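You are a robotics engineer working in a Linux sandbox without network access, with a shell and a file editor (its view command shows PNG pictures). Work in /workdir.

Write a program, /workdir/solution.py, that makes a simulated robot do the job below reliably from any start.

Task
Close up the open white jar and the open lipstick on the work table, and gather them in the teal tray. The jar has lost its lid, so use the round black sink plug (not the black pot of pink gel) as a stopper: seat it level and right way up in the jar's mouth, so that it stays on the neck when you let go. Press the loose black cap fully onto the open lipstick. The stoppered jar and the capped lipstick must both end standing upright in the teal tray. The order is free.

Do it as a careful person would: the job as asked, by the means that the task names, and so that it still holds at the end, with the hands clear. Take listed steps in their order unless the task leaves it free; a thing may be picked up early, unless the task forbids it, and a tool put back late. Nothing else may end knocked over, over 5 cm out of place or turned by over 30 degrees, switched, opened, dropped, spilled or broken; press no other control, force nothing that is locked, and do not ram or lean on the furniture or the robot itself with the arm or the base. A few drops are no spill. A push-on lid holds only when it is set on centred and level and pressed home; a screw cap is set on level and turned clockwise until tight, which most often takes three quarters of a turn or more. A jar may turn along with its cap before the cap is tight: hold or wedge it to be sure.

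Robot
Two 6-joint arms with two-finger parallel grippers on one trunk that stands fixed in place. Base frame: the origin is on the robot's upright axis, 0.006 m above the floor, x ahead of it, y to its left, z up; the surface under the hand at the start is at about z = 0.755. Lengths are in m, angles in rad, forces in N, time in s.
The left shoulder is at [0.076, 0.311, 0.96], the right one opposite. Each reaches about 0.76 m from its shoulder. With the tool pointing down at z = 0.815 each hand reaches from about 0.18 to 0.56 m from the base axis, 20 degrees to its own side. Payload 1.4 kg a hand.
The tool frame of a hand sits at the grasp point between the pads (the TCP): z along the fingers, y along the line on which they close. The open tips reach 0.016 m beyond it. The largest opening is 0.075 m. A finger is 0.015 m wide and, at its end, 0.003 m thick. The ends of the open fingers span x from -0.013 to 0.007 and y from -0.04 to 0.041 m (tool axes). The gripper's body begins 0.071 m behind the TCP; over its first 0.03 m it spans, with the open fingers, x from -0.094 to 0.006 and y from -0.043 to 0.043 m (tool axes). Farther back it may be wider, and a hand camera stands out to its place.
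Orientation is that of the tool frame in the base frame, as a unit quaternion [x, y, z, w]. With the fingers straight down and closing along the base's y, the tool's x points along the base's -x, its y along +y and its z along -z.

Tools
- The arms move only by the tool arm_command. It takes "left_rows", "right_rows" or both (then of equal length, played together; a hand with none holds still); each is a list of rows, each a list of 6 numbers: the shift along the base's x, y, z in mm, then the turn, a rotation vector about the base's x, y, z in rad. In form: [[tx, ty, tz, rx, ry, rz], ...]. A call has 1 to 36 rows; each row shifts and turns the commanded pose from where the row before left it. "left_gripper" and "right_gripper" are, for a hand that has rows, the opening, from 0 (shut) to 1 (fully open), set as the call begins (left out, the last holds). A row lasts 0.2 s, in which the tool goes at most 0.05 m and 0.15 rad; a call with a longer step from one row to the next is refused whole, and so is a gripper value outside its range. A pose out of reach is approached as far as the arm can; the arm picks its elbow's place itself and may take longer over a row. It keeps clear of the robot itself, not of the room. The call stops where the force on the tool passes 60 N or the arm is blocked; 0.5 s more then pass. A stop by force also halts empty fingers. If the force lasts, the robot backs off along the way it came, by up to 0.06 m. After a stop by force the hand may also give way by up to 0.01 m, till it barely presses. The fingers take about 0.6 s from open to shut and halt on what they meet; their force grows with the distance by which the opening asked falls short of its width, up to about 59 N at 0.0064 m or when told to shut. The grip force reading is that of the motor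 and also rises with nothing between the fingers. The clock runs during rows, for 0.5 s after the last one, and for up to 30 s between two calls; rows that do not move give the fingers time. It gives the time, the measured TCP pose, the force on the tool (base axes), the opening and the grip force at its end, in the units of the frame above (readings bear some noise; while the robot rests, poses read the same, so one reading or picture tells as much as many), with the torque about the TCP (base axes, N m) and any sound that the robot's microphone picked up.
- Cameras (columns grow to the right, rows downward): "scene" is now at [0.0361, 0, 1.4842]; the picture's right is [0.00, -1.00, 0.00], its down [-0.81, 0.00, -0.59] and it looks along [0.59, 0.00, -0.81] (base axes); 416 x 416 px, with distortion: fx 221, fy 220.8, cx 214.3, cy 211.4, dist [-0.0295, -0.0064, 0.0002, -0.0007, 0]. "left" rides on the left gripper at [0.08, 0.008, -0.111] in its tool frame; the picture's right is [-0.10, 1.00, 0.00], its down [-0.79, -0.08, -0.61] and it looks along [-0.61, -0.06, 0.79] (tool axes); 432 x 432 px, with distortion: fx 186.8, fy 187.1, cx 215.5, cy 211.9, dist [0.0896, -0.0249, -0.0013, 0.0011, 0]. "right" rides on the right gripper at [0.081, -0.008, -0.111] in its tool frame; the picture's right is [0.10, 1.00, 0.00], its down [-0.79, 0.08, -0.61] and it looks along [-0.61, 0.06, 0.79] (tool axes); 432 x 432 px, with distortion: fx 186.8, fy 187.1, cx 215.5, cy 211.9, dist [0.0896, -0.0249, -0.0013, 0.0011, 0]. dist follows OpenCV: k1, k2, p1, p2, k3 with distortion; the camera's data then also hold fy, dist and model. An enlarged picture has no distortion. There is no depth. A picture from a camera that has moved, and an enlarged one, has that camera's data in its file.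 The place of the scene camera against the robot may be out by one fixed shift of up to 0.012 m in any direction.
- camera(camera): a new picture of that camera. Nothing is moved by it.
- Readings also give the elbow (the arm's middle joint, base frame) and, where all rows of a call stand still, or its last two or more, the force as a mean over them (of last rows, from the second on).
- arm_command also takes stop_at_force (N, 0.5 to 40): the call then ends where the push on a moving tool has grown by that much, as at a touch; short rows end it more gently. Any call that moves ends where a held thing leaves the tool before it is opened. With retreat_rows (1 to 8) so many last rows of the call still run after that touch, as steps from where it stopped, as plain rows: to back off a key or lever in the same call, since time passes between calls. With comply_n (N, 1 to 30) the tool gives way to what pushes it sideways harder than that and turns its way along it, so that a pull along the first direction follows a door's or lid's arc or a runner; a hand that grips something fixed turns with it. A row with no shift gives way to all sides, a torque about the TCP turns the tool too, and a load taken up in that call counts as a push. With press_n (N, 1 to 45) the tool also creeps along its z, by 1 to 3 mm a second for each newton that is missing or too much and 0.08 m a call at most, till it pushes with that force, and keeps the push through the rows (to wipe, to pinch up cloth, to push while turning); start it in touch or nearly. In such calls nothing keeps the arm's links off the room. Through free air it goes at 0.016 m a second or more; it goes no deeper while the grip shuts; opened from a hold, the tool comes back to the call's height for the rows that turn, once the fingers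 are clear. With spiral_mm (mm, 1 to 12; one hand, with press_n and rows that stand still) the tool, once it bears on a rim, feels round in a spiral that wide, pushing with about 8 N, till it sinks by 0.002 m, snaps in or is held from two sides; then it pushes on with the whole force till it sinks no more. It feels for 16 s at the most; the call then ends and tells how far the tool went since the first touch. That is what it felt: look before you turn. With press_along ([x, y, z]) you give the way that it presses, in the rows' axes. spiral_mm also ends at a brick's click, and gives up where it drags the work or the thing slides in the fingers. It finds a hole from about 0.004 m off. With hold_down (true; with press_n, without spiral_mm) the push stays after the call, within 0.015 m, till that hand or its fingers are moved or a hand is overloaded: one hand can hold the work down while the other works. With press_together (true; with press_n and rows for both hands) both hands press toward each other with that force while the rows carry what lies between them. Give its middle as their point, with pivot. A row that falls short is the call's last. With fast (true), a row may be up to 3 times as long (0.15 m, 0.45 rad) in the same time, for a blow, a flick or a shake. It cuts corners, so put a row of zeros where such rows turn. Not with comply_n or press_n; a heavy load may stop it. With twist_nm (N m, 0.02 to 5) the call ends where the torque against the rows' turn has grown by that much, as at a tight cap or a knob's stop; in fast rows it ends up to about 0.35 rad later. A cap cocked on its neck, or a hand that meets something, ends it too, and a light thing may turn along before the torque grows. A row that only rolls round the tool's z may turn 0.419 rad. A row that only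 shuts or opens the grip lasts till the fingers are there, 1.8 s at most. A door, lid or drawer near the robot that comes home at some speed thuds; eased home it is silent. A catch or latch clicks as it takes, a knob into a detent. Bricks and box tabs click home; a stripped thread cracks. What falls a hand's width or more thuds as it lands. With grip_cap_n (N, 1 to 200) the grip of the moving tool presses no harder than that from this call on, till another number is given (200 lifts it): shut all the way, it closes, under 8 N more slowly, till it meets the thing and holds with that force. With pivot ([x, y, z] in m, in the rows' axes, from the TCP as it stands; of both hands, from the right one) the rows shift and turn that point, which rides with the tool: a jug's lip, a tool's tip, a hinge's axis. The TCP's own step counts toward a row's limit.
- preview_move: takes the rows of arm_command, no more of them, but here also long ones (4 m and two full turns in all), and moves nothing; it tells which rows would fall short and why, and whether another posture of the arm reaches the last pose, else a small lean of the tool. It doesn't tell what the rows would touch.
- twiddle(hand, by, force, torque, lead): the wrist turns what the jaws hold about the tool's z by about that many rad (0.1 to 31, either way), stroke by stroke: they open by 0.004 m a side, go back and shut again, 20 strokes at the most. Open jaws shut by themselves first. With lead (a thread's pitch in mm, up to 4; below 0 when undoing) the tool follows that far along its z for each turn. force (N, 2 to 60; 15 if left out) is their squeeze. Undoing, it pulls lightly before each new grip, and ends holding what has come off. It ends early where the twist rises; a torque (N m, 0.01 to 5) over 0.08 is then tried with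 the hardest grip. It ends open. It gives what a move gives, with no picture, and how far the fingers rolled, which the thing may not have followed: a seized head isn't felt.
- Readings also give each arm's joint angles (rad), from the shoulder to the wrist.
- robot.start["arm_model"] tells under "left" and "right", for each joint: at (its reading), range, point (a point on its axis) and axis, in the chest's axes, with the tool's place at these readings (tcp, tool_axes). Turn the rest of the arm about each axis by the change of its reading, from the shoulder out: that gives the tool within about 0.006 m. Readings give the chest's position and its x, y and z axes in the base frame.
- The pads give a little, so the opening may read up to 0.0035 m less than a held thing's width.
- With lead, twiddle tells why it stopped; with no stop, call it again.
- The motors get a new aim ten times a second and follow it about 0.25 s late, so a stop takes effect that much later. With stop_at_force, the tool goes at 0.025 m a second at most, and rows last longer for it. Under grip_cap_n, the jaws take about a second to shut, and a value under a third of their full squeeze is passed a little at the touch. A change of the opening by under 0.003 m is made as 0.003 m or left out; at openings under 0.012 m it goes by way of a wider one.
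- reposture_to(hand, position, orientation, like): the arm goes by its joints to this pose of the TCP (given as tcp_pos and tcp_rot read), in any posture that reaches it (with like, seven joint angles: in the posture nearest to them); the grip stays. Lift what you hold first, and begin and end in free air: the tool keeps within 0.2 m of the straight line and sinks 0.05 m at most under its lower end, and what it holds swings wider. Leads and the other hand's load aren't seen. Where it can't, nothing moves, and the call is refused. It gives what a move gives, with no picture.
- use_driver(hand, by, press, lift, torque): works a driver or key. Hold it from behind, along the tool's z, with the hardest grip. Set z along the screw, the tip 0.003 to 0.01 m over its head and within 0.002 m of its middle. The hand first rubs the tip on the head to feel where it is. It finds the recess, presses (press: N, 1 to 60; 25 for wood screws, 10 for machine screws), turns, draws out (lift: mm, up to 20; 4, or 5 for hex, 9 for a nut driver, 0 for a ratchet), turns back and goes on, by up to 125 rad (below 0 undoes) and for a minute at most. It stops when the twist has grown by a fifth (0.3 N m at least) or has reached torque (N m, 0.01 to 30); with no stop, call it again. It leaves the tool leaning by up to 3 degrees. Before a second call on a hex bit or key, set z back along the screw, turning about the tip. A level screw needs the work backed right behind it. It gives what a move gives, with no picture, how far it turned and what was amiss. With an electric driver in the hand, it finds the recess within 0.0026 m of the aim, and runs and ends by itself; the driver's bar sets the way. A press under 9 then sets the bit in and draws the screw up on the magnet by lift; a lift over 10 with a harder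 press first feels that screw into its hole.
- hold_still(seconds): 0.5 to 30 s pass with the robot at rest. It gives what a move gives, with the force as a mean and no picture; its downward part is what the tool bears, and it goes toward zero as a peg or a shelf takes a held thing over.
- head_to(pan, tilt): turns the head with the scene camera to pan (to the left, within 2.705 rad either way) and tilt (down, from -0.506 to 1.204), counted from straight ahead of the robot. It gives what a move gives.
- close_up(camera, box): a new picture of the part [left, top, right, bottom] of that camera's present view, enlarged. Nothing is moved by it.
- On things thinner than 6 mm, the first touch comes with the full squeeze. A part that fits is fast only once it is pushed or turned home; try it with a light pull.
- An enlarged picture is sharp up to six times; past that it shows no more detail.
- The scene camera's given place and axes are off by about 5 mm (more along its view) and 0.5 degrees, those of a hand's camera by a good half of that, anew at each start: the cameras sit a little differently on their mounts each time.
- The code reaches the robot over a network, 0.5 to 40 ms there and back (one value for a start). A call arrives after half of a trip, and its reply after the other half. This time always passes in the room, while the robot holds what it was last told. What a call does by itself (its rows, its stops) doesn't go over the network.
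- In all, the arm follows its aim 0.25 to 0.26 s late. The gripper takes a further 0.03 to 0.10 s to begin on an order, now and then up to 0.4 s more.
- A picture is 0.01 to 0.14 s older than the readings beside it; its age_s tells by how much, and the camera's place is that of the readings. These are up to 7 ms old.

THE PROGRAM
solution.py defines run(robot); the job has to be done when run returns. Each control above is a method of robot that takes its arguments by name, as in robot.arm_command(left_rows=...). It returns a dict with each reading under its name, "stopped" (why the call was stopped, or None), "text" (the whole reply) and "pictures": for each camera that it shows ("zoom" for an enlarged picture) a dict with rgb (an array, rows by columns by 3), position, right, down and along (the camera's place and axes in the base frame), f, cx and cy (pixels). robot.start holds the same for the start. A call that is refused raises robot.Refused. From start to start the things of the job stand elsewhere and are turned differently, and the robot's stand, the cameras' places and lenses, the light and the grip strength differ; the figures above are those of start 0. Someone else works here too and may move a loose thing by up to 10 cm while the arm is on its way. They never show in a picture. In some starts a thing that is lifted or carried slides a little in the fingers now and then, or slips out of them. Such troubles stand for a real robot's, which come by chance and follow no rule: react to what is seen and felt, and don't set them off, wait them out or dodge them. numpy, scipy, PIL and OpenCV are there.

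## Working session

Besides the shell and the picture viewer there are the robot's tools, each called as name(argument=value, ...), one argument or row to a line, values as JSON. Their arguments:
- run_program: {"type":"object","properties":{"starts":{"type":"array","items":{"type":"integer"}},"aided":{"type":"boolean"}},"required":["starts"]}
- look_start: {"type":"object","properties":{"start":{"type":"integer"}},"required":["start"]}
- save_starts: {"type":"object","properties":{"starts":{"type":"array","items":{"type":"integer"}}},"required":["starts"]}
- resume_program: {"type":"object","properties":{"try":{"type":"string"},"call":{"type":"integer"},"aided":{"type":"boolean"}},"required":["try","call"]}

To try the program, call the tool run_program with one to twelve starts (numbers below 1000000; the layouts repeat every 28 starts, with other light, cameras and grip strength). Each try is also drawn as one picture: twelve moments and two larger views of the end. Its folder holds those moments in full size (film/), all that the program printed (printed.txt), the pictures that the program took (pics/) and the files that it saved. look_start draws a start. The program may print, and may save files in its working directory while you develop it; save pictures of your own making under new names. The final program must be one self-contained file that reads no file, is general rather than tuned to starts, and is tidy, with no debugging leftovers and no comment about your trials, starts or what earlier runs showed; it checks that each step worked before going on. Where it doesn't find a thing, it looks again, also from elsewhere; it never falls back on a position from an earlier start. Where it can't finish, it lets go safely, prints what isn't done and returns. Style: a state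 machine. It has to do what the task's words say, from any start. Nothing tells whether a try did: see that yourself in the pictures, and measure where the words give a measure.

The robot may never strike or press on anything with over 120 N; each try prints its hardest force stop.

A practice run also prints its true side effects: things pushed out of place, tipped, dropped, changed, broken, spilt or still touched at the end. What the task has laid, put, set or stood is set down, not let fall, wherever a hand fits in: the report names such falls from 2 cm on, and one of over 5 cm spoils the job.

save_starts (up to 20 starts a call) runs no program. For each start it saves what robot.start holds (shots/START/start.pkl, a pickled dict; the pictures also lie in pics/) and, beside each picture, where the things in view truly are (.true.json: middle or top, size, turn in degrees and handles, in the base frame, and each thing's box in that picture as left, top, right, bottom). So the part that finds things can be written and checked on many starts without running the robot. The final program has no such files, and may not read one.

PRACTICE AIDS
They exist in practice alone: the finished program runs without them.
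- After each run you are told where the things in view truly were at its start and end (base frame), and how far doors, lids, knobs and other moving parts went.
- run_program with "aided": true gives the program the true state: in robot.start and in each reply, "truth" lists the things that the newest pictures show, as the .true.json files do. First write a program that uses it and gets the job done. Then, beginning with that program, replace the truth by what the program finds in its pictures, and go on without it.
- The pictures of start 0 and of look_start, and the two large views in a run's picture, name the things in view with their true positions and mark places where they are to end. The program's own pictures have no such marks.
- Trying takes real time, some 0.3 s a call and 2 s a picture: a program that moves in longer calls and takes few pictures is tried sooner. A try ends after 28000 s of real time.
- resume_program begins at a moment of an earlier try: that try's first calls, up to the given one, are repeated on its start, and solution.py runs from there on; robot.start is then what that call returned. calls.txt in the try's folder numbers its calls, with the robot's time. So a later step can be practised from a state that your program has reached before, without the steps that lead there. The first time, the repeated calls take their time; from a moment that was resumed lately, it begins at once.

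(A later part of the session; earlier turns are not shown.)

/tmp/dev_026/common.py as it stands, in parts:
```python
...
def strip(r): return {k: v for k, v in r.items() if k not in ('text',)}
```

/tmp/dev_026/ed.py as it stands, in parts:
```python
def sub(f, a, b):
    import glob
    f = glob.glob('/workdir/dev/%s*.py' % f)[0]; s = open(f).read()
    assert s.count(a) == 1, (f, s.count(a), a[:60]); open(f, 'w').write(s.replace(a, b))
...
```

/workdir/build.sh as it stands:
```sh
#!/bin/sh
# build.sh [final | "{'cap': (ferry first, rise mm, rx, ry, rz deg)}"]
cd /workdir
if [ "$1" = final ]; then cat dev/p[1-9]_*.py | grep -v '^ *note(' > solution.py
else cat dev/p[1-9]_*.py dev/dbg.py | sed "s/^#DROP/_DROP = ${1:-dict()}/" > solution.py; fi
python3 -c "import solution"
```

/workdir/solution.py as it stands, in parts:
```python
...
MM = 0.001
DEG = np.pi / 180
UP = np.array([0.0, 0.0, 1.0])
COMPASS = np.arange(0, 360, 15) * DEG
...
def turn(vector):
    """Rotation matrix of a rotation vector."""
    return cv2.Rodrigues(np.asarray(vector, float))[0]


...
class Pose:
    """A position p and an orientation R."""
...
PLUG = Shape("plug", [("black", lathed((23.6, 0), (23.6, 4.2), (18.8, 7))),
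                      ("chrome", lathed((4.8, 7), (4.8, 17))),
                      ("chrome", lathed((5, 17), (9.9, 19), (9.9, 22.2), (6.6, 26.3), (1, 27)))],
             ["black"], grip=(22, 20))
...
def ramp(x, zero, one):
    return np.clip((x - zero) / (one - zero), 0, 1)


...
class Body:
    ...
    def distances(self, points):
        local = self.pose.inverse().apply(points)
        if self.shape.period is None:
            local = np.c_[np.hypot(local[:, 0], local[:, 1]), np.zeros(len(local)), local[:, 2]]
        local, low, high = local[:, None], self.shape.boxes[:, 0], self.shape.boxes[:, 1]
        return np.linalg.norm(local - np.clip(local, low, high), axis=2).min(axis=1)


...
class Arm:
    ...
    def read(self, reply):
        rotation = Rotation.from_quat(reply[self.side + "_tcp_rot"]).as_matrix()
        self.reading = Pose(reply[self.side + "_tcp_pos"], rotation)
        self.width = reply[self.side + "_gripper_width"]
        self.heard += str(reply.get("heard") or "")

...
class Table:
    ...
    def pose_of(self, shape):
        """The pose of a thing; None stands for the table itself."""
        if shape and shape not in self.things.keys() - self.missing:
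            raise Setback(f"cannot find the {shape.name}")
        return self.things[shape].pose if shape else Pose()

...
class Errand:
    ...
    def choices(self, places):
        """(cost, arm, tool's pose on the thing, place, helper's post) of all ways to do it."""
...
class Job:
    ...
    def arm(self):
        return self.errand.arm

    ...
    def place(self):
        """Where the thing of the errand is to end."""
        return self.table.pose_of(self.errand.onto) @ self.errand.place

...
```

```bash
cd /workdir && sed -n '960,$p' solution.py
```

```text
            raise Setback("lost sight of the lipstick under the cap")
        if free and edges[views[1], cap].support < 0.45:
            raise Setback("no clear side view of the cap")
        anchor = known.pose @ stick.pose.inverse() if free else helper.pose @ views[1].pose.inverse()
        arm.held.pose = arm.pose.inverse() @ cap.pose
        known.pose = anchor @ stick.pose
        for viewer, view in zip((arm, helper), views):
            viewer.error = viewer.reading.step_to(anchor @ view.pose)

    # ---- room

    def clearance(self, pose, width, ignore, held=None):
        """The least distance from a hand at this pose, and from what it holds, to the things and the table."""
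        centres, radii = hand_spheres(width)
        centres = pose.apply(centres)
        least = (centres[:, 2] - radii - LEVEL)[radii > 20 * MM].min()
        if held:
            points = pose.apply(held.points[::3])
            centres, radii = np.vstack([centres, points]), np.r_[radii, np.zeros(len(points))]
        return min([least] + [(thing.distances(centres) - radii).min()
                              for shape, thing in self.things.items() if shape not in ignore])

    def openness(self, eye, point, ignore):
        """The least distance from a line of sight to the things that could block it."""
        line = np.linspace(eye, point, 30)
        return min([1.0] + [thing.distances(line).min()
                            for shape, thing in self.things.items() if shape not in ignore + [TRAY]])

    def murk(self, eye, points):
        """The share of some points that an eye sees against something black."""
        behind = eye + (points - eye) * (LEVEL - eye[2]) / (points[:, 2:] - eye[2])
        gaps = self.dark.query(behind[:, :2])[0] if self.dark else np.inf
        return np.mean(np.minimum(gaps, self.things[PLUG].distances(behind) if PLUG in self.things else np.inf) < 15 * MM)

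    def free_spot(self, near, shape, avoid):
        """A point on the table close to `near` with room for a thing, and off the points to avoid."""
        offsets = np.arange(-0.12, 0.121, 0.015)
        spots = np.array(list(itertools.product(near[0] + offsets, near[1] + offsets, [LEVEL])))
        room = [self.clutter.query(spots[:, :2])[0]] if self.clutter else []
        room += [np.linalg.norm((spots - point)[:, :2], axis=1) for point in avoid]
        for other, thing in self.things.items():
            if other is not shape:
                outline = cv2.convexHull(thing.points[:, :2].astype(np.float32))
                room.append([-cv2.pointPolygonTest(outline, (x, y), True) for x, y, _ in spots])
        crowding = np.maximum(0, shape.radius + 25 * MM - np.min(room, axis=0))
        return spots[np.argmin(np.linalg.norm(spots - near, axis=1) + 10 * crowding)]

    def is_on(self, shape, onto):
        """Whether a thing was just seen upright in the tray, or level and centred on the jar."""
        if not {shape, onto} <= self.things.keys() - self.missing:
            return False
        place = self.pose_of(onto).inverse() @ self.pose_of(shape)
        if onto is JAR:
            return place.tilt < 5 * DEG and norm(place.p - UP * JAR.height) < 3.2 * MM
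        return place.tilt < 5 * DEG and (np.abs(place.p[:2]) < TRAY_INSIDE - 0.6 * shape.radius).all()


# ------------------------------------------------------------------------------------ planning

class Errand:
    """One thing to be taken and put onto another: by which arm, gripped how, and in which of some places."""

    def __init__(self, table, shunned, shape, onto, places):
        self.table, self.shunned, self.shape, self.onto = table, shunned, shape, onto
        for self.opening in shape.grip_width + np.array([26, 13]) * MM:
            for _, self.arm, self.hold, self.place, self.post in sorted(self.choices(places), key=lambda choice: choice[0]):
                if self.in_reach(self.arm, table.pose_of(onto) @ self.place @ self.hold):
                    return
        raise Setback(f"no arm can take the {shape.name} to the {onto.name if onto else 'table'}")

    def choices(self, places):
        """(cost, arm, tool's pose on the thing, place, helper's post) of all ways to do it."""
        table, shape, onto = self.table, self.shape, self.onto
        carriers = [arm for arm in table.arms if arm.held]
        start, base = carriers[0].load if carriers else table.pose_of(shape), table.pose_of(onto)
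        for arm in carriers or table.arms:
            posts = list(self.posts(table.other(arm), base)) if onto is LIPSTICK else None
            for grasp in [arm.pose] if carriers else self.grasps(start):
                hold = start.inverse() @ grasp
                first = 0 if carriers else self.cost(arm, grasp, start, [shape])
                if carriers or first < np.inf and self.in_reach(arm, grasp):
                    for place in places:
                        end = base @ place @ hold
                        watching, post = (0, None) if posts is None else self.best_post(arm, end, posts)
                        cost = first + watching + 5 * abs(np.sin(2 * place.tilt)) + self.cost(arm, end, base @ place, [shape, onto])
                        if cost < np.inf:
                            yield cost, arm, hold, place, post

    @staticmethod
    def in_reach(arm, pose):
        return arm.reaches(pose.at_height(CRUISE), pose)

    def grasps(self, thing):
        pinch = thing.apply(UP * self.shape.grip_height)
        pinch[2] = pinch[2] + 5 * MM if thing.lying else max(pinch[2], LEVEL + self.shape.grip_height)
        spacing = 180 * DEG if thing.lying else self.shape.period or 15 * DEG
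        leans = np.arange(8, 51, 7) if self.onto else np.arange(-54, 55, 3)
        for heading, lean in itertools.product(thing.yaw + np.arange(0, 359 * DEG, spacing), leans * DEG):
            rotation = attitude(heading, lean)
            yield Pose(pinch - rotation @ Arm.PAD, rotation)

    def cost(self, arm, pose, thing, ignore):
        """How awkward, crowded and blind it is to hold a thing with the tool at this pose."""
        distance = norm((pose.p - arm.pivots[0])[:2])
        easy = attitude(arm.heading_to(pose.p), np.interp(distance, [0.46, 0.64], [22, 46]) * DEG)
        twist = wrap(heading_of(pose.R) - heading_of(easy))
        room = self.table.clearance(pose, self.opening, ignore)
        if room < -4 * MM:
            return np.inf
        strain = twist ** 2 + 4 * (pose.R[2, 0] - easy[2, 0]) ** 2 + 8 * max(0.0, distance - 0.42)
        view = self.table.openness(pose.apply(arm.mount.p), thing.p, ignore) / (self.shape.radius + 8 * MM)
        return strain + 3 * max(0.0, 1 - room / (22 * MM)) ** 2 + 3 * max(0.0, 1 - view) + self.wariness(pose)

    def wariness(self, pose):
        """Poses like those at which something went wrong are less attractive."""
        steps = [pose.step_to(other) for other in self.shunned]
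        return sum(0.7 * np.exp(-(norm(step[:3]) / 0.15) ** 2 - (norm(step[3:]) / 0.4) ** 2) for step in steps)

    def posts(self, helper, lipstick):
        """(cost, pose) of places from which the free hand's camera has a clear view of the lipstick."""
        headings = -helper.sign * np.arange(-5, 120, 15) * DEG
        for heading, distance, height in itertools.product(headings, (0.16, 0.22, 0.28, 0.34), (0.15, 0.21, 0.27)):
            post = Pose(lipstick.p + turn(UP * heading) @ [-distance, 0, height], attitude(heading, 35 * DEG))
            eye = post.apply(helper.mount.p)
            view = self.table.openness(eye, lipstick.apply(UP * 15 * MM), [LIPSTICK, CAP])
            if view > 12 * MM and post.p[0] > 0.25 and helper.reaches(post):
                murk = self.table.murk(eye, lipstick.apply(np.linspace(UP * SLEEVE_TOP, UP * 100 * MM, 12)))
                yield 3 * norm(eye - lipstick.p) + max(0.0, 1 - view / (30 * MM)) + 2 * murk + self.wariness(post), post

    @staticmethod
    def best_post(arm, pose, posts):
        """The helper should look across the holding hand's line of sight, and from its own side."""
        options = [(np.inf, None)]
        for cost, post in posts:
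            across = arm.sign * wrap(heading_of(post.R) - heading_of(pose.R))
            if 50 * DEG < across < 135 * DEG:
                options.append((cost + 2 * np.cos(across) ** 2, post))
        return min(options, key=lambda option: option[0])


# ------------------------------------------------------------------------------------- the job

class Job:
    """The state machine. Each state is a method that returns the next state, or raises Setback.

    prepare > survey > choose > approach > take > lift > carry > set_down > let_go > survey ... choose > report
    The cap goes from carry through thread_cap and press_cap, and on to the tray with the lipstick.
    A thing that has fallen over goes from lift to put_aside. A setback leads to recover.
    """

    GOALS = [(CAP, LIPSTICK), (CAPPED, TRAY), (JAR, TRAY), (PLUG, JAR)]
    PATIENCE = 24           # errands and setbacks together

    def __init__(self, robot):
        self.robot = robot
        self.arms = [Arm(robot, "left"), Arm(robot, "right")]
        self.table = Table(robot, self.arms)
        self.errand = None
        self.origin = None      # where the held thing was picked up
        self.spots = []         # where it has been tried to put it aside
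        self.shunned = []       # poses of the hands at setbacks
        self.setbacks = collections.Counter()       # by the thing that was handled
        self.effort = 0

    def run(self):
        state = self.prepare
        while state:
            try:
                state = state()
            except (Setback, self.robot.Refused, np.linalg.LinAlgError, cv2.error) as setback:
                print(f"{state.__name__}: {setback}")
                self.effort += 1
                state = self.recover if self.effort < self.PATIENCE + 8 else self.report

    @property
    def arm(self):
        return self.errand.arm

    @property
    def place(self):
        """Where the thing of the errand is to end."""
        return self.table.pose_of(self.errand.onto) @ self.errand.place

    @property
    def target(self):
        """The tool's pose that puts the held thing in its place."""
        return self.place @ self.arm.held.pose.inverse()

    @property
    def capped(self):
        return any("snap" in arm.heard for arm in self.arms)

    @property
    def plug_on_jar(self):
        return PLUG not in self.table.missing and self.table.pose_of(PLUG).p[2] > LEVEL + JAR.height - 5 * MM

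    @property
    def open_goals(self):
        return [goal for goal in self.GOALS if not (self.capped if CAP in goal else self.table.is_on(*goal))]

    # ---- states

    def prepare(self):
        self.table.clear_view()
        self.table.aim_head()
        return self.survey

    def survey(self):
        table, self.errand = self.table, None
        shapes = [TRAY, JAR, PLUG] + ([CAPPED] if self.capped else [LIPSTICK, CAP])
        table.forget_all_but(shapes)
        table.take_stock(shapes)
        if not (table.clutter or table.missing):
            table.map_clutter()
        return self.choose

    def choose(self):
        if not self.open_goals or self.effort >= self.PATIENCE:
            return self.report
        self.effort += 1
        goals, hindrances = sorted(self.open_goals, key=lambda goal: self.setbacks[goal[0]] // 3), []
        for plan, goal in itertools.product((self.plan, self.plan_room), goals):
            try:
                self.errand = plan(*goal)
                return self.approach
            except Setback as hindrance:
                hindrances.append(hindrance)
        self.effort += 4
        raise Setback("; ".join(map(str, hindrances[:len(goals)])))

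    def approach(self):
        arm, table, shape = self.arm, self.table, self.errand.shape
        grasp = table.pose_of(shape) @ self.errand.hold
        arm.grip(self.errand.opening)
        arm.move(grasp.at_height(max(CRUISE, grasp.p[2] + 55 * MM)))
        if not arm.calibrated:
            table.calibrate(arm)
        arm.move(grasp.raised(55 * MM))
        table.sight(arm, shape, 35 * MM, tilt=4)
        arm.move(grasp.raised(32 * MM), within=4 * MM)
        table.sight(arm, shape, 10 * MM, tilt=1)
        arm.move(grasp.raised(3 * MM), 12 * MM, within=4 * MM)
        for _ in range(4):
            table.sight(arm, shape, 8 * MM)
            if norm(grasp.p - arm.pose.p) < 2 * MM:
                break
            arm.move(grasp, within=1.5 * MM)
        if norm(grasp.p - arm.pose.p) > 4 * MM:
            raise Setback(f"cannot get the fingers around the {shape.name}")
        return self.take

    def take(self):
        arm, shape = self.arm, self.errand.shape
        arm.grip(0, 6)
        arm.grip(0, 55 if shape is CAP else 30)
        if abs(arm.width - shape.grip_width) > 6 * MM:
            raise Setback(f"the fingers missed the {shape.name}")
        self.origin, self.spots = self.table.things.pop(shape).pose, []
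        arm.held = Body(shape, arm.pose.inverse() @ self.origin)
        return self.lift

    def lift(self):
        arm = self.arm
        arm.ease_up(2 * MM)
        arm.move(arm.pose.raised(15 * MM), 15 * MM)
        self.table.sight_load(arm)
        return self.carry if self.errand.onto else self.put_aside

    def carry(self):
        arm, table, onto = self.arm, self.table, self.errand.onto
        top = table.things[onto].points[:, 2].max() + 22 * MM
        self.ferry(self.place.at_height(top))
        table.sight_load(arm)
        table.sight(arm, onto, 20 * MM, tilt=2)
        arm.move(self.target.raised(top - self.place.p[2]), 15 * MM, within=4 * MM)
        return self.thread_cap if onto is LIPSTICK else self.set_down

    def thread_cap(self):
        """Lower the cap over the bullet and the sleeve, watched by both hands' cameras."""
        arm, table = self.arm, self.table
        lipstick = table.things[LIPSTICK]
        helper = table.other(arm)
        helper.grip(Arm.OPENING)
        helper.move(self.errand.post, 40 * MM)
        for _ in range(6):
            if not arm.hemmed_in(-UP * 85 * MM):
                break
            helper.shift(np.array([0, 20 * MM * helper.sign, 0]))
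        table.sight(helper, LIPSTICK, 50 * MM, tilt=4, afar=True)
        table.sight_load(arm)
        if arm.held.pose.inverse().apply(Arm.PAD)[2] > CAP.height - 4 * MM:
            raise Setback("the cap has slid too far in the fingers")
        for _ in range(3):
            table.sight_pair(arm, helper, True)
            if arm.load.tilt < 1.2 * DEG:
                break
            arm.move(self.place.at_height(arm.load.p[2]) @ arm.held.pose.inverse())

        def mouth():
            table.sight_pair(arm, helper, arm.load.p[2] > lipstick.points[:, 2].max() + 4 * MM)
            return lipstick.pose.apply(UP * SLEEVE_TOP)

        try:
            self.lower(mouth, 0.55 * MM, through=True)
        except Setback:
            # The cap's ends look alike. If it stops on the bullet's very tip, it is upside down.
            if abs(arm.load.p[2] - lipstick.points[:, 2].max()) < 2.5 * MM:
                flip = Pose(UP * CAP.height, turn([np.pi, 0, 0]))
                arm.held.pose, self.origin = arm.held.pose @ flip, self.origin @ flip
            raise
        finally:
            lipstick.pose = lipstick.pose.levelled()
        return self.press_cap

    def press_cap(self):
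        arm, table = self.arm, self.table
        table.clear_view()
        self.lower(lambda: self.place.p, 4 * MM)
        height, force = arm.pose.p[2], 0
        while not self.capped and force < 48:
            arm.push(3)
            force += 3
        arm.push(3)
        while force >= 0 and arm.pose.p[2] < height + 2 * MM:
            arm.push(-3)
            force -= 3
        if not self.capped:
            raise Setback("the cap does not snap home")
        arm.held = Body(CAPPED, arm.held.pose @ Pose(-UP * SHOULDER))
        self.origin = arm.load.levelled()
        table.prove(arm)
        table.forget_all_but([TRAY, JAR, PLUG])
        table.take_stock([JAR, PLUG], effort=1)
        self.errand = self.plan(CAPPED, TRAY)
        return self.lift

    def set_down(self):
        arm, table, shape, onto = self.arm, self.table, self.errand.shape, self.errand.onto

        def seat():
            table.sight(arm, onto, 8 * MM)
            return self.place.p

        for _ in range(3):
            self.lower(seat, 0.8 * MM if onto is JAR else 4 * MM)
            table.sight_load(arm)
            miss = self.place.p - arm.load.p
            if abs(miss[2]) < 5 * MM and norm(miss[:2]) < (2.2 if onto is JAR else 10) * MM and arm.load.tilt < 5 * DEG:
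                table.enter(shape, Body(shape, arm.load.levelled().at_height(self.place.p[2])))
                table.prove(arm)
                return self.let_go
            arm.ease_up(3 * MM)
            arm.move(self.target.raised(15 * MM), 12 * MM, within=5 * MM)
        raise Setback(f"cannot seat the {shape.name} on the {onto.name}")

    def put_aside(self):
        """Set the held thing on a free part of the table, near where it came from."""
        arm, table, errand, shape = self.arm, self.table, self.errand, self.arm.held.shape
        arm.ease_up(3 * MM)
        arm.move(arm.pose.at_height(max(CRUISE, arm.pose.p[2])), 20 * MM, within=10 * MM)
        place = self.origin if errand.onto else errand.place
        self.ferry(place.at_height(LEVEL + 90 * MM))
        table.take_stock(list(table.things), effort=1)
        middle = place.apply(shape.middle)
        self.spots.append(table.free_spot(middle, shape, self.spots))
        place = place.shifted(self.spots[-1] - middle)
        errand.onto, errand.place = None, shape.grounded(place).raised(LEVEL)
        with contextlib.suppress(Setback):
            table.sight_load(arm)
        self.ferry(self.place.raised(50 * MM))
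        self.lower(lambda: self.place.p, 28 * MM)
        settled, = shape.resting(place.tilt - wrap(place.tilt, 90 * DEG), [place.yaw])
        table.enter(shape, Body(shape, settled.shifted(self.spots[-1])))
        return self.let_go

    def let_go(self):
        arm = self.arm
        arm.held = None
        arm.grip(arm.width + 5 * MM)
        arm.grip(self.errand.opening)
        arm.move(arm.pose.raised(50 * MM), 12 * MM)
        return self.survey

    def recover(self):
        self.shunned += [arm.pose for arm in self.arms if not arm.parked]
        if not self.errand:
            return self.prepare if self.table.tone is None else self.survey
        self.setbacks[self.errand.shape] += 1
        if self.arm.held and len(self.spots) < 3 and self.effort < self.PATIENCE + 5:
            return self.put_aside
        if self.setbacks[self.errand.shape] % 3 == 0:       # it may have been mistaken for something else
            self.table.things.pop(self.errand.shape, None)
        return self.let_go

    def report(self):
        for shape, onto in self.open_goals:
            print(f"not done: the {shape.name} is not {'upright in' if onto is TRAY else 'seated on'} the {onto.name}")
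        if not self.open_goals:
            print("done")

    # ---- helpers

    def plan(self, shape, onto):
        """The next errand toward a goal: the goal itself, or what has to come before it."""
        table = self.table
        if not any(arm.held for arm in self.arms):
            for thing in (onto, shape):
                if table.pose_of(thing).tilt > 20 * DEG:
                    return self.plan_aside(thing)
            if shape is JAR and self.plug_on_jar:
                return self.plan_aside(PLUG)
        if shape is PLUG and not table.is_on(JAR, TRAY):
            raise Setback("the jar has to go into the tray while its neck is free")
        spot = self.spot_in_tray(shape) if onto is TRAY else UP * PERCHES[shape][1][0]
        places = shape.resting(0, COMPASS[::6] if shape is CAP else COMPASS)
        return Errand(table, self.shunned, shape, onto, [place.shifted(spot) for place in places])

    def plan_room(self, shape, onto):
        """Where no hand gets at a thing, take away a neighbour without which one would."""
        things = self.table.things
        for neighbour, body in list(things.items()):
            if neighbour not in (shape, TRAY):
                with contextlib.suppress(Setback):
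                    errand = self.plan_aside(PLUG if neighbour is JAR and self.plug_on_jar else neighbour)
                    things[neighbour] = Body(neighbour, errand.place)
                    self.plan(shape, onto)
                    things[neighbour] = body
                    return errand
                things[neighbour] = body
        raise Setback(f"cannot make room for the {shape.name}")

    def plan_aside(self, shape):
        """Stand a thing in front of an arm, or if no hand can turn it that far, first lay it down turned round.

        The table limits the hand's lean, so the thing may be left to settle through the last few degrees."""
        spots = [self.table.free_spot([0.38, 0.25 * arm.sign, LEVEL], shape, []) for arm in self.arms]
        rolls = [Pose(R=turn(UP * angle)) for angle in COMPASS[::6 if self.table.pose_of(shape).tilt > 135 * DEG else 24]]
        for tilts, yaws in [((0, 6), COMPASS), ((90, 110), COMPASS[9:16]), ((90, 110), COMPASS[6::12])]:
            places = [pose.shifted(spot) @ roll for tilt, spot, roll in itertools.product(tilts, spots, rolls)
                      for pose in shape.resting(tilt * DEG, yaws)]
            with contextlib.suppress(Setback):
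                return Errand(self.table, self.shunned, shape, None, places)
        raise Setback(f"no arm can stand the {shape.name} up")

    def spot_in_tray(self, shape):
        """The two things go to opposite ends of the tray; the first leaves the other the end that is nearer to it."""
        tray = self.table.pose_of(TRAY)
        other = self.table.things.get(CAPPED if shape is JAR else JAR)
        along = tray.inverse().apply(other.middle)[0] if other else 1
        return np.r_[np.copysign(26 * MM if shape is JAR else 42 * MM, -along), 0, TRAY_FLOOR]

    def ferry(self, place):
        """Take the held thing over to a pose, as low as the things on the way allow."""
        arm, table = self.arm, self.table
        start, end = arm.pose, place @ arm.held.pose.inverse()
        way = [start.stepped(start.step_to(end) * share) for share in np.linspace(0.1, 1, 20)]
        for height in end.p[2] + np.arange(0, 130, 10) * MM:
            if min(table.clearance(pose.at_height(height), arm.width, [], arm.held) for pose in way) > 14 * MM:
                break
        arm.move(start.at_height(max(height, start.p[2])), 20 * MM, within=6 * MM)
        arm.move(end.at_height(height), 20 * MM)

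    def lower(self, seat, tolerance, through=False):
        """Lower the load in small steps onto, or `through`, the point that seat() measures anew each time.

        The shoulder sinks in jerks, so the last millimetres are aimed along its arc. The load has landed when
        it lags behind its command. A sideways move in touch would only drag the seat along, so a load that
        lands off centre is lifted clear again."""
        arm, arc, brink, glide = self.arm, self.arm.arc, MM + 0.75 * tolerance, 4.5 * MM
        lag, expected, close = 0.0, np.inf, False
        for attempt in range(140):
            miss = seat() - arm.load.p
            gap = -miss[2]
            off = norm((miss + arc * np.clip(gap, 0, glide))[:2]) / tolerance / (1 + attempt / 200)
            if through and gap < -2.5 * MM:
                return
            lag = max(0.0, lag + gap - expected) if close == (gap < brink) else 0.0
            close = gap < brink
            landed = lag > 5 * MM + np.clip(gap, 0, 4 * MM) + (4 * MM if through and off < 1 else 0)
            lean = max(abs(arm.load.tilt - self.errand.place.tilt), self.table.pose_of(self.errand.onto).tilt)
            if lag > 2 * arm.PLAY or gap < -12 * MM - tolerance or lean > 8 * DEG:
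                break
            if close and off < 2 and landed and not through:
                arm.nudge(arc * lag)
                return
            if close and (off > 2 or landed):
                arm.ease_up(3 * MM + 0.3 * lag - min(gap, 0))
                down = -np.inf
            elif close or off < 1 and gap < glide:
                down = 2 * MM
                arm.nudge(-arc * down)
            else:
                down = gap - 2 * MM - MM * off ** 2 if off > 1 else gap
                down = np.clip(down, 0, np.clip(0.35 * gap, 2 * MM, 7 * tolerance))
                (arm.shift if gap > 10 * MM else arm.nudge)(miss + UP * (gap - down) + (arc - UP) * min(gap - down, glide))
            expected = gap - down
        raise Setback(f"the {arm.held.shape.name} does not go down into its place")


def run(robot):
    Job(robot).run()
```

```bash
cd /workdir && awk 'length>120{print FILENAME": "FNR": "length": "$0}' dev/p[1-9]_*.py | grep -v 'note('; for f in dev/p[1-9]_*.py; do echo "== $f"; head -3 $f | cat -A | cut -c1-60; echo ...; tail -3 $f | cat -A | cut -c1-60; done; cat dev/ed.py
```

```text
dev/p2_shapes.py: 36: 124:         self.rests = [0, 90 * DEG] if self.height > 2 * self.radius else [0]            # the tilts at which it may be found
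dev/p3_vision.py: 145: 121:         cv2.fillConvexPoly(image, np.round(((pixels + 0.5) * zoom - 0.5 - origin) * 16).astype(np.int32), index, shift=4)
dev/p3_vision.py: 234: 121:         strength = ramp(sharpness / (profile[:, 4:-4].max(axis=2) + 20), 0.02, 0.2) * ((here >= before) & (here > after))
dev/p3_vision.py: 241: 121:         offset = along[4:-4] + self.STEP * np.clip((before - after) / (2 * np.minimum(before - 2 * here + after, -1e-6)),
dev/p4_arm.py: 25: 121:     one_side = np.array([[0, half + 1, 11, 5], [-5, half + 1, -4, 8], [-14, half + 4, -28, 15], [-20, half + 8, -52, 22],
dev/p5_table.py: 43: 125:         pixels = rays * (1 + lens["dist"][0] * spread + lens["dist"][1] * spread ** 2) * lens["f"] + [lens["cx"], lens["cy"]]
dev/p5_table.py: 286: 122:         return np.mean(np.minimum(gaps, self.things[PLUG].distances(behind) if PLUG in self.things else np.inf) < 15 * MM)
dev/p6_job.py: 10: 124:             for _, self.arm, self.hold, self.place, self.post in sorted(self.choices(places), key=lambda choice: choice[0]):
dev/p6_job.py: 29: 132:                         cost = first + watching + 5 * abs(np.sin(2 * place.tilt)) + self.cost(arm, end, base @ place, [shape, onto])
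dev/p6_job.py: 383: 122:         rolls = [Pose(R=turn(UP * angle)) for angle in COMPASS[::6 if self.table.pose_of(shape).tilt > 135 * DEG else 24]]
dev/p6_job.py: 443: 123:                 (arm.shift if gap > 10 * MM else arm.nudge)(miss + UP * (gap - down) + (arc - UP) * min(gap - down, glide))
== dev/p1_base.py
"""Cap the lipstick, stopper the white jar with the sink plu
$
Things are found by sliding colour templates of their shapes
...
        return float(np.arctan2(*self.R[1::-1, 2 if self.lyi
$
$
== dev/p2_shapes.py
# ----------------------------------------------------------
$
def lathed(*profile, sides=48):$
...
PERCHES = {CAP: (LIPSTICK, [SHOULDER, SLEEVE_TOP]), PLUG: (J
$
$
== dev/p3_vision.py
# ----------------------------------------------------------
$
def tones(rgb):$
...
    return sorted(found, key=lambda body: -body.match)$
$
$
== dev/p4_arm.py
$
# ----------------------------------------------------------
$
...
        """Bear down by so many more newtons. The soft joint
        jacobian, foot = self.levers()$
        self.step(jacobian @ (foot[2] * -force / self.STIFFN
== dev/p5_table.py
$
# ----------------------------------------------------------
$
...
            return place.tilt < 5 * DEG and norm(place.p - U
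        return place.tilt < 5 * DEG and (np.abs(place.p[:2])
$
== dev/p6_job.py
$
# ----------------------------------------------------------
$
...
$
def run(robot):$
    Job(robot).run()$
def sub(f, a, b):
    import glob
    f = glob.glob('/workdir/dev/%s*.py' % f)[0]; s = open(f).read()
    assert s.count(a) == 1, (f, s.count(a), a[:60]); open(f, 'w').write(s.replace(a, b))
def block(f, a, z, b):
    """replace from a up to (not including) z"""
    import glob
    f = glob.glob('/workdir/dev/%s*.py' % f)[0]; s = open(f).read()
    assert s.count(a) == 1, (f, s.count(a), a[:60]); i = s.index(a); j = s.index(z, i+1) if z else len(s)
    open(f, 'w').write(s[:i]+b+s[j:])
```

```bash
cd /workdir && cp -r dev /tmp/dev_backup_$(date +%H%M) && cat > /tmp/e.py <<'EOF'
import sys; sys.path.insert(0,'dev')
from ed import *
sub('p2','else [0]            # the tilts at which it may be found','else [0]            # the tilts at which it can rest')
sub('p3','''        cv2.fillConvexPoly(image, np.round(((pixels + 0.5) * zoom - 0.5 - origin) * 16).astype(np.int32), index, shift=4)''',
'''        corners = (pixels + 0.5) * zoom - 0.5 - origin
        cv2.fillConvexPoly(image, np.round(corners * 16).astype(np.int32), index, shift=4)''')
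sub('p3','''        strength = ramp(sharpness / (profile[:, 4:-4].max(axis=2) + 20), 0.02, 0.2) * ((here >= before) & (here > after))''',
'''        peaks = (here >= before) & (here > after)
        strength = ramp(sharpness / (profile[:, 4:-4].max(axis=2) + 20), 0.02, 0.2) * peaks''')
sub('p3','''        offset = along[4:-4] + self.STEP * np.clip((before - after) / (2 * np.minimum(before - 2 * here + after, -1e-6)),
                                                   -0.5, 0.5)''',
'''        bend = np.minimum(before - 2 * here + after, -1e-6)
        offset = along[4:-4] + self.STEP * np.clip((before - after) / (2 * bend), -0.5, 0.5)''')
sub('p4','''    one_side = np.array([[0, half + 1, 11, 5], [-5, half + 1, -4, 8], [-14, half + 4, -28, 15], [-20, half + 8, -52, 22],
                         [-18, 22, -95, 30], [-85, 20, -85, 42], [90, 4, -124, 44]]) * MM''',
'''    finger = [[0, half + 1, 11, 5], [-5, half + 1, -4, 8], [-14, half + 4, -28, 15], [-20, half + 8, -52, 22]]
    one_side = np.array(finger + [[-18, 22, -95, 30], [-85, 20, -85, 42], [90, 4, -124, 44]]) * MM''')
sub('p5','''        pixels = rays * (1 + lens["dist"][0] * spread + lens["dist"][1] * spread ** 2) * lens["f"] + [lens["cx"], lens["cy"]]''',
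'''        distortion = 1 + lens["dist"][0] * spread + lens["dist"][1] * spread ** 2
        pixels = rays * distortion * lens["f"] + [lens["cx"], lens["cy"]]''')
sub('p5','''        return np.mean(np.minimum(gaps, self.things[PLUG].distances(behind) if PLUG in self.things else np.inf) < 15 * MM)''',
'''        if PLUG in self.things:
            gaps = np.minimum(gaps, self.things[PLUG].distances(behind))
        return np.mean(gaps < 15 * MM)''')
sub('p6','''            for _, self.arm, self.hold, self.place, self.post in sorted(self.choices(places), key=lambda choice: choice[0]):''',
'''            choices = sorted(self.choices(places), key=lambda choice: choice[0])
            for _, self.arm, self.hold, self.place, self.post in choices:''')
sub('p6','''                        cost = first + watching + 5 * abs(np.sin(2 * place.tilt)) + self.cost(arm, end, base @ place, [shape, onto])''',
'''                        askew = 5 * abs(np.sin(2 * place.tilt))
                        cost = first + watching + askew + self.cost(arm, end, base @ place, [shape, onto])''')
sub('p6','''        rolls = [Pose(R=turn(UP * angle)) for angle in COMPASS[::6 if self.table.pose_of(shape).tilt > 135 * DEG else 24]]''',
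'''        upside_down = self.table.pose_of(shape).tilt > 135 * DEG
        rolls = [Pose(R=turn(UP * angle)) for angle in (COMPASS[::6] if upside_down else [0])]''')
sub('p6','''                (arm.shift if gap > 10 * MM else arm.nudge)(miss + UP * (gap - down) + (arc - UP) * min(gap - down, glide))''',
'''                go = arm.shift if gap > 10 * MM else arm.nudge
                go(miss + UP * (gap - down) + (arc - UP) * min(gap - down, glide))''')
import glob
fs=sorted(glob.glob('dev/p[1-9]_*.py'))
for f in fs:
    s=open(f).read().strip('\n')+'\n'
    open(f,'w').write(s+('' if f==fs[-1] else '\n\n'))
EOF
python3 /tmp/e.py && ./build.sh final && awk 'length>120' solution.py; grep -n -B3 -A2 '^# ---' solution.py | cut -c1-80 | head -70; head -5 dev/dbg.py; grep -n 'note\b\|open(\|pickle\|truth' solution.py; md5sum solution.py
```

```text
23-CRUISE = LEVEL + 0.15   # an empty hand passes over everything at this height
24-
25-
26:# ---------------------------------------------------------------------------
27-
28-def turn(vector):
--
97-        return float(np.arctan2(*self.R[1::-1, 2 if self.lying else 0]))
98-
99-
100:# --------------------------------------------------------------------------
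101-
102-def lathed(*profile, sides=48):
--
184-PERCHES = {CAP: (LIPSTICK, [SHOULDER, SLEEVE_TOP]), PLUG: (JAR, [JAR.height]
185-
186-
187:# --------------------------------------------------------------------------
188-
189-def tones(rgb):
--
522-    return sorted(found, key=lambda body: -body.match)
523-
524-
525:# --------------------------------------------------------------------------
526-
527-class Setback(Exception):
--
708-        self.step(jacobian @ (foot[2] * -force / self.STIFFNESS), 6 * MM)
709-
710-
711:# ------------------------------------------------------------------------- 
712-
713-class Table:
--
1019-        return place.tilt < 5 * DEG and (np.abs(place.p[:2]) < TRAY_INSIDE 
1020-
1021-
1022:# -------------------------------------------------------------------------
1023-
1024-class Errand:
--
1104-        return min(options, key=lambda option: option[0])
1105-
1106-
1107:# -------------------------------------------------------------------------
1108-
1109-class Job:


# ---- development only
import pickle, time, traceback
np.set_printoptions(precision=1, suppress=True, linewidth=200)
20075ba01a29a1954a510d6e5ca6e1ae  solution.py
```

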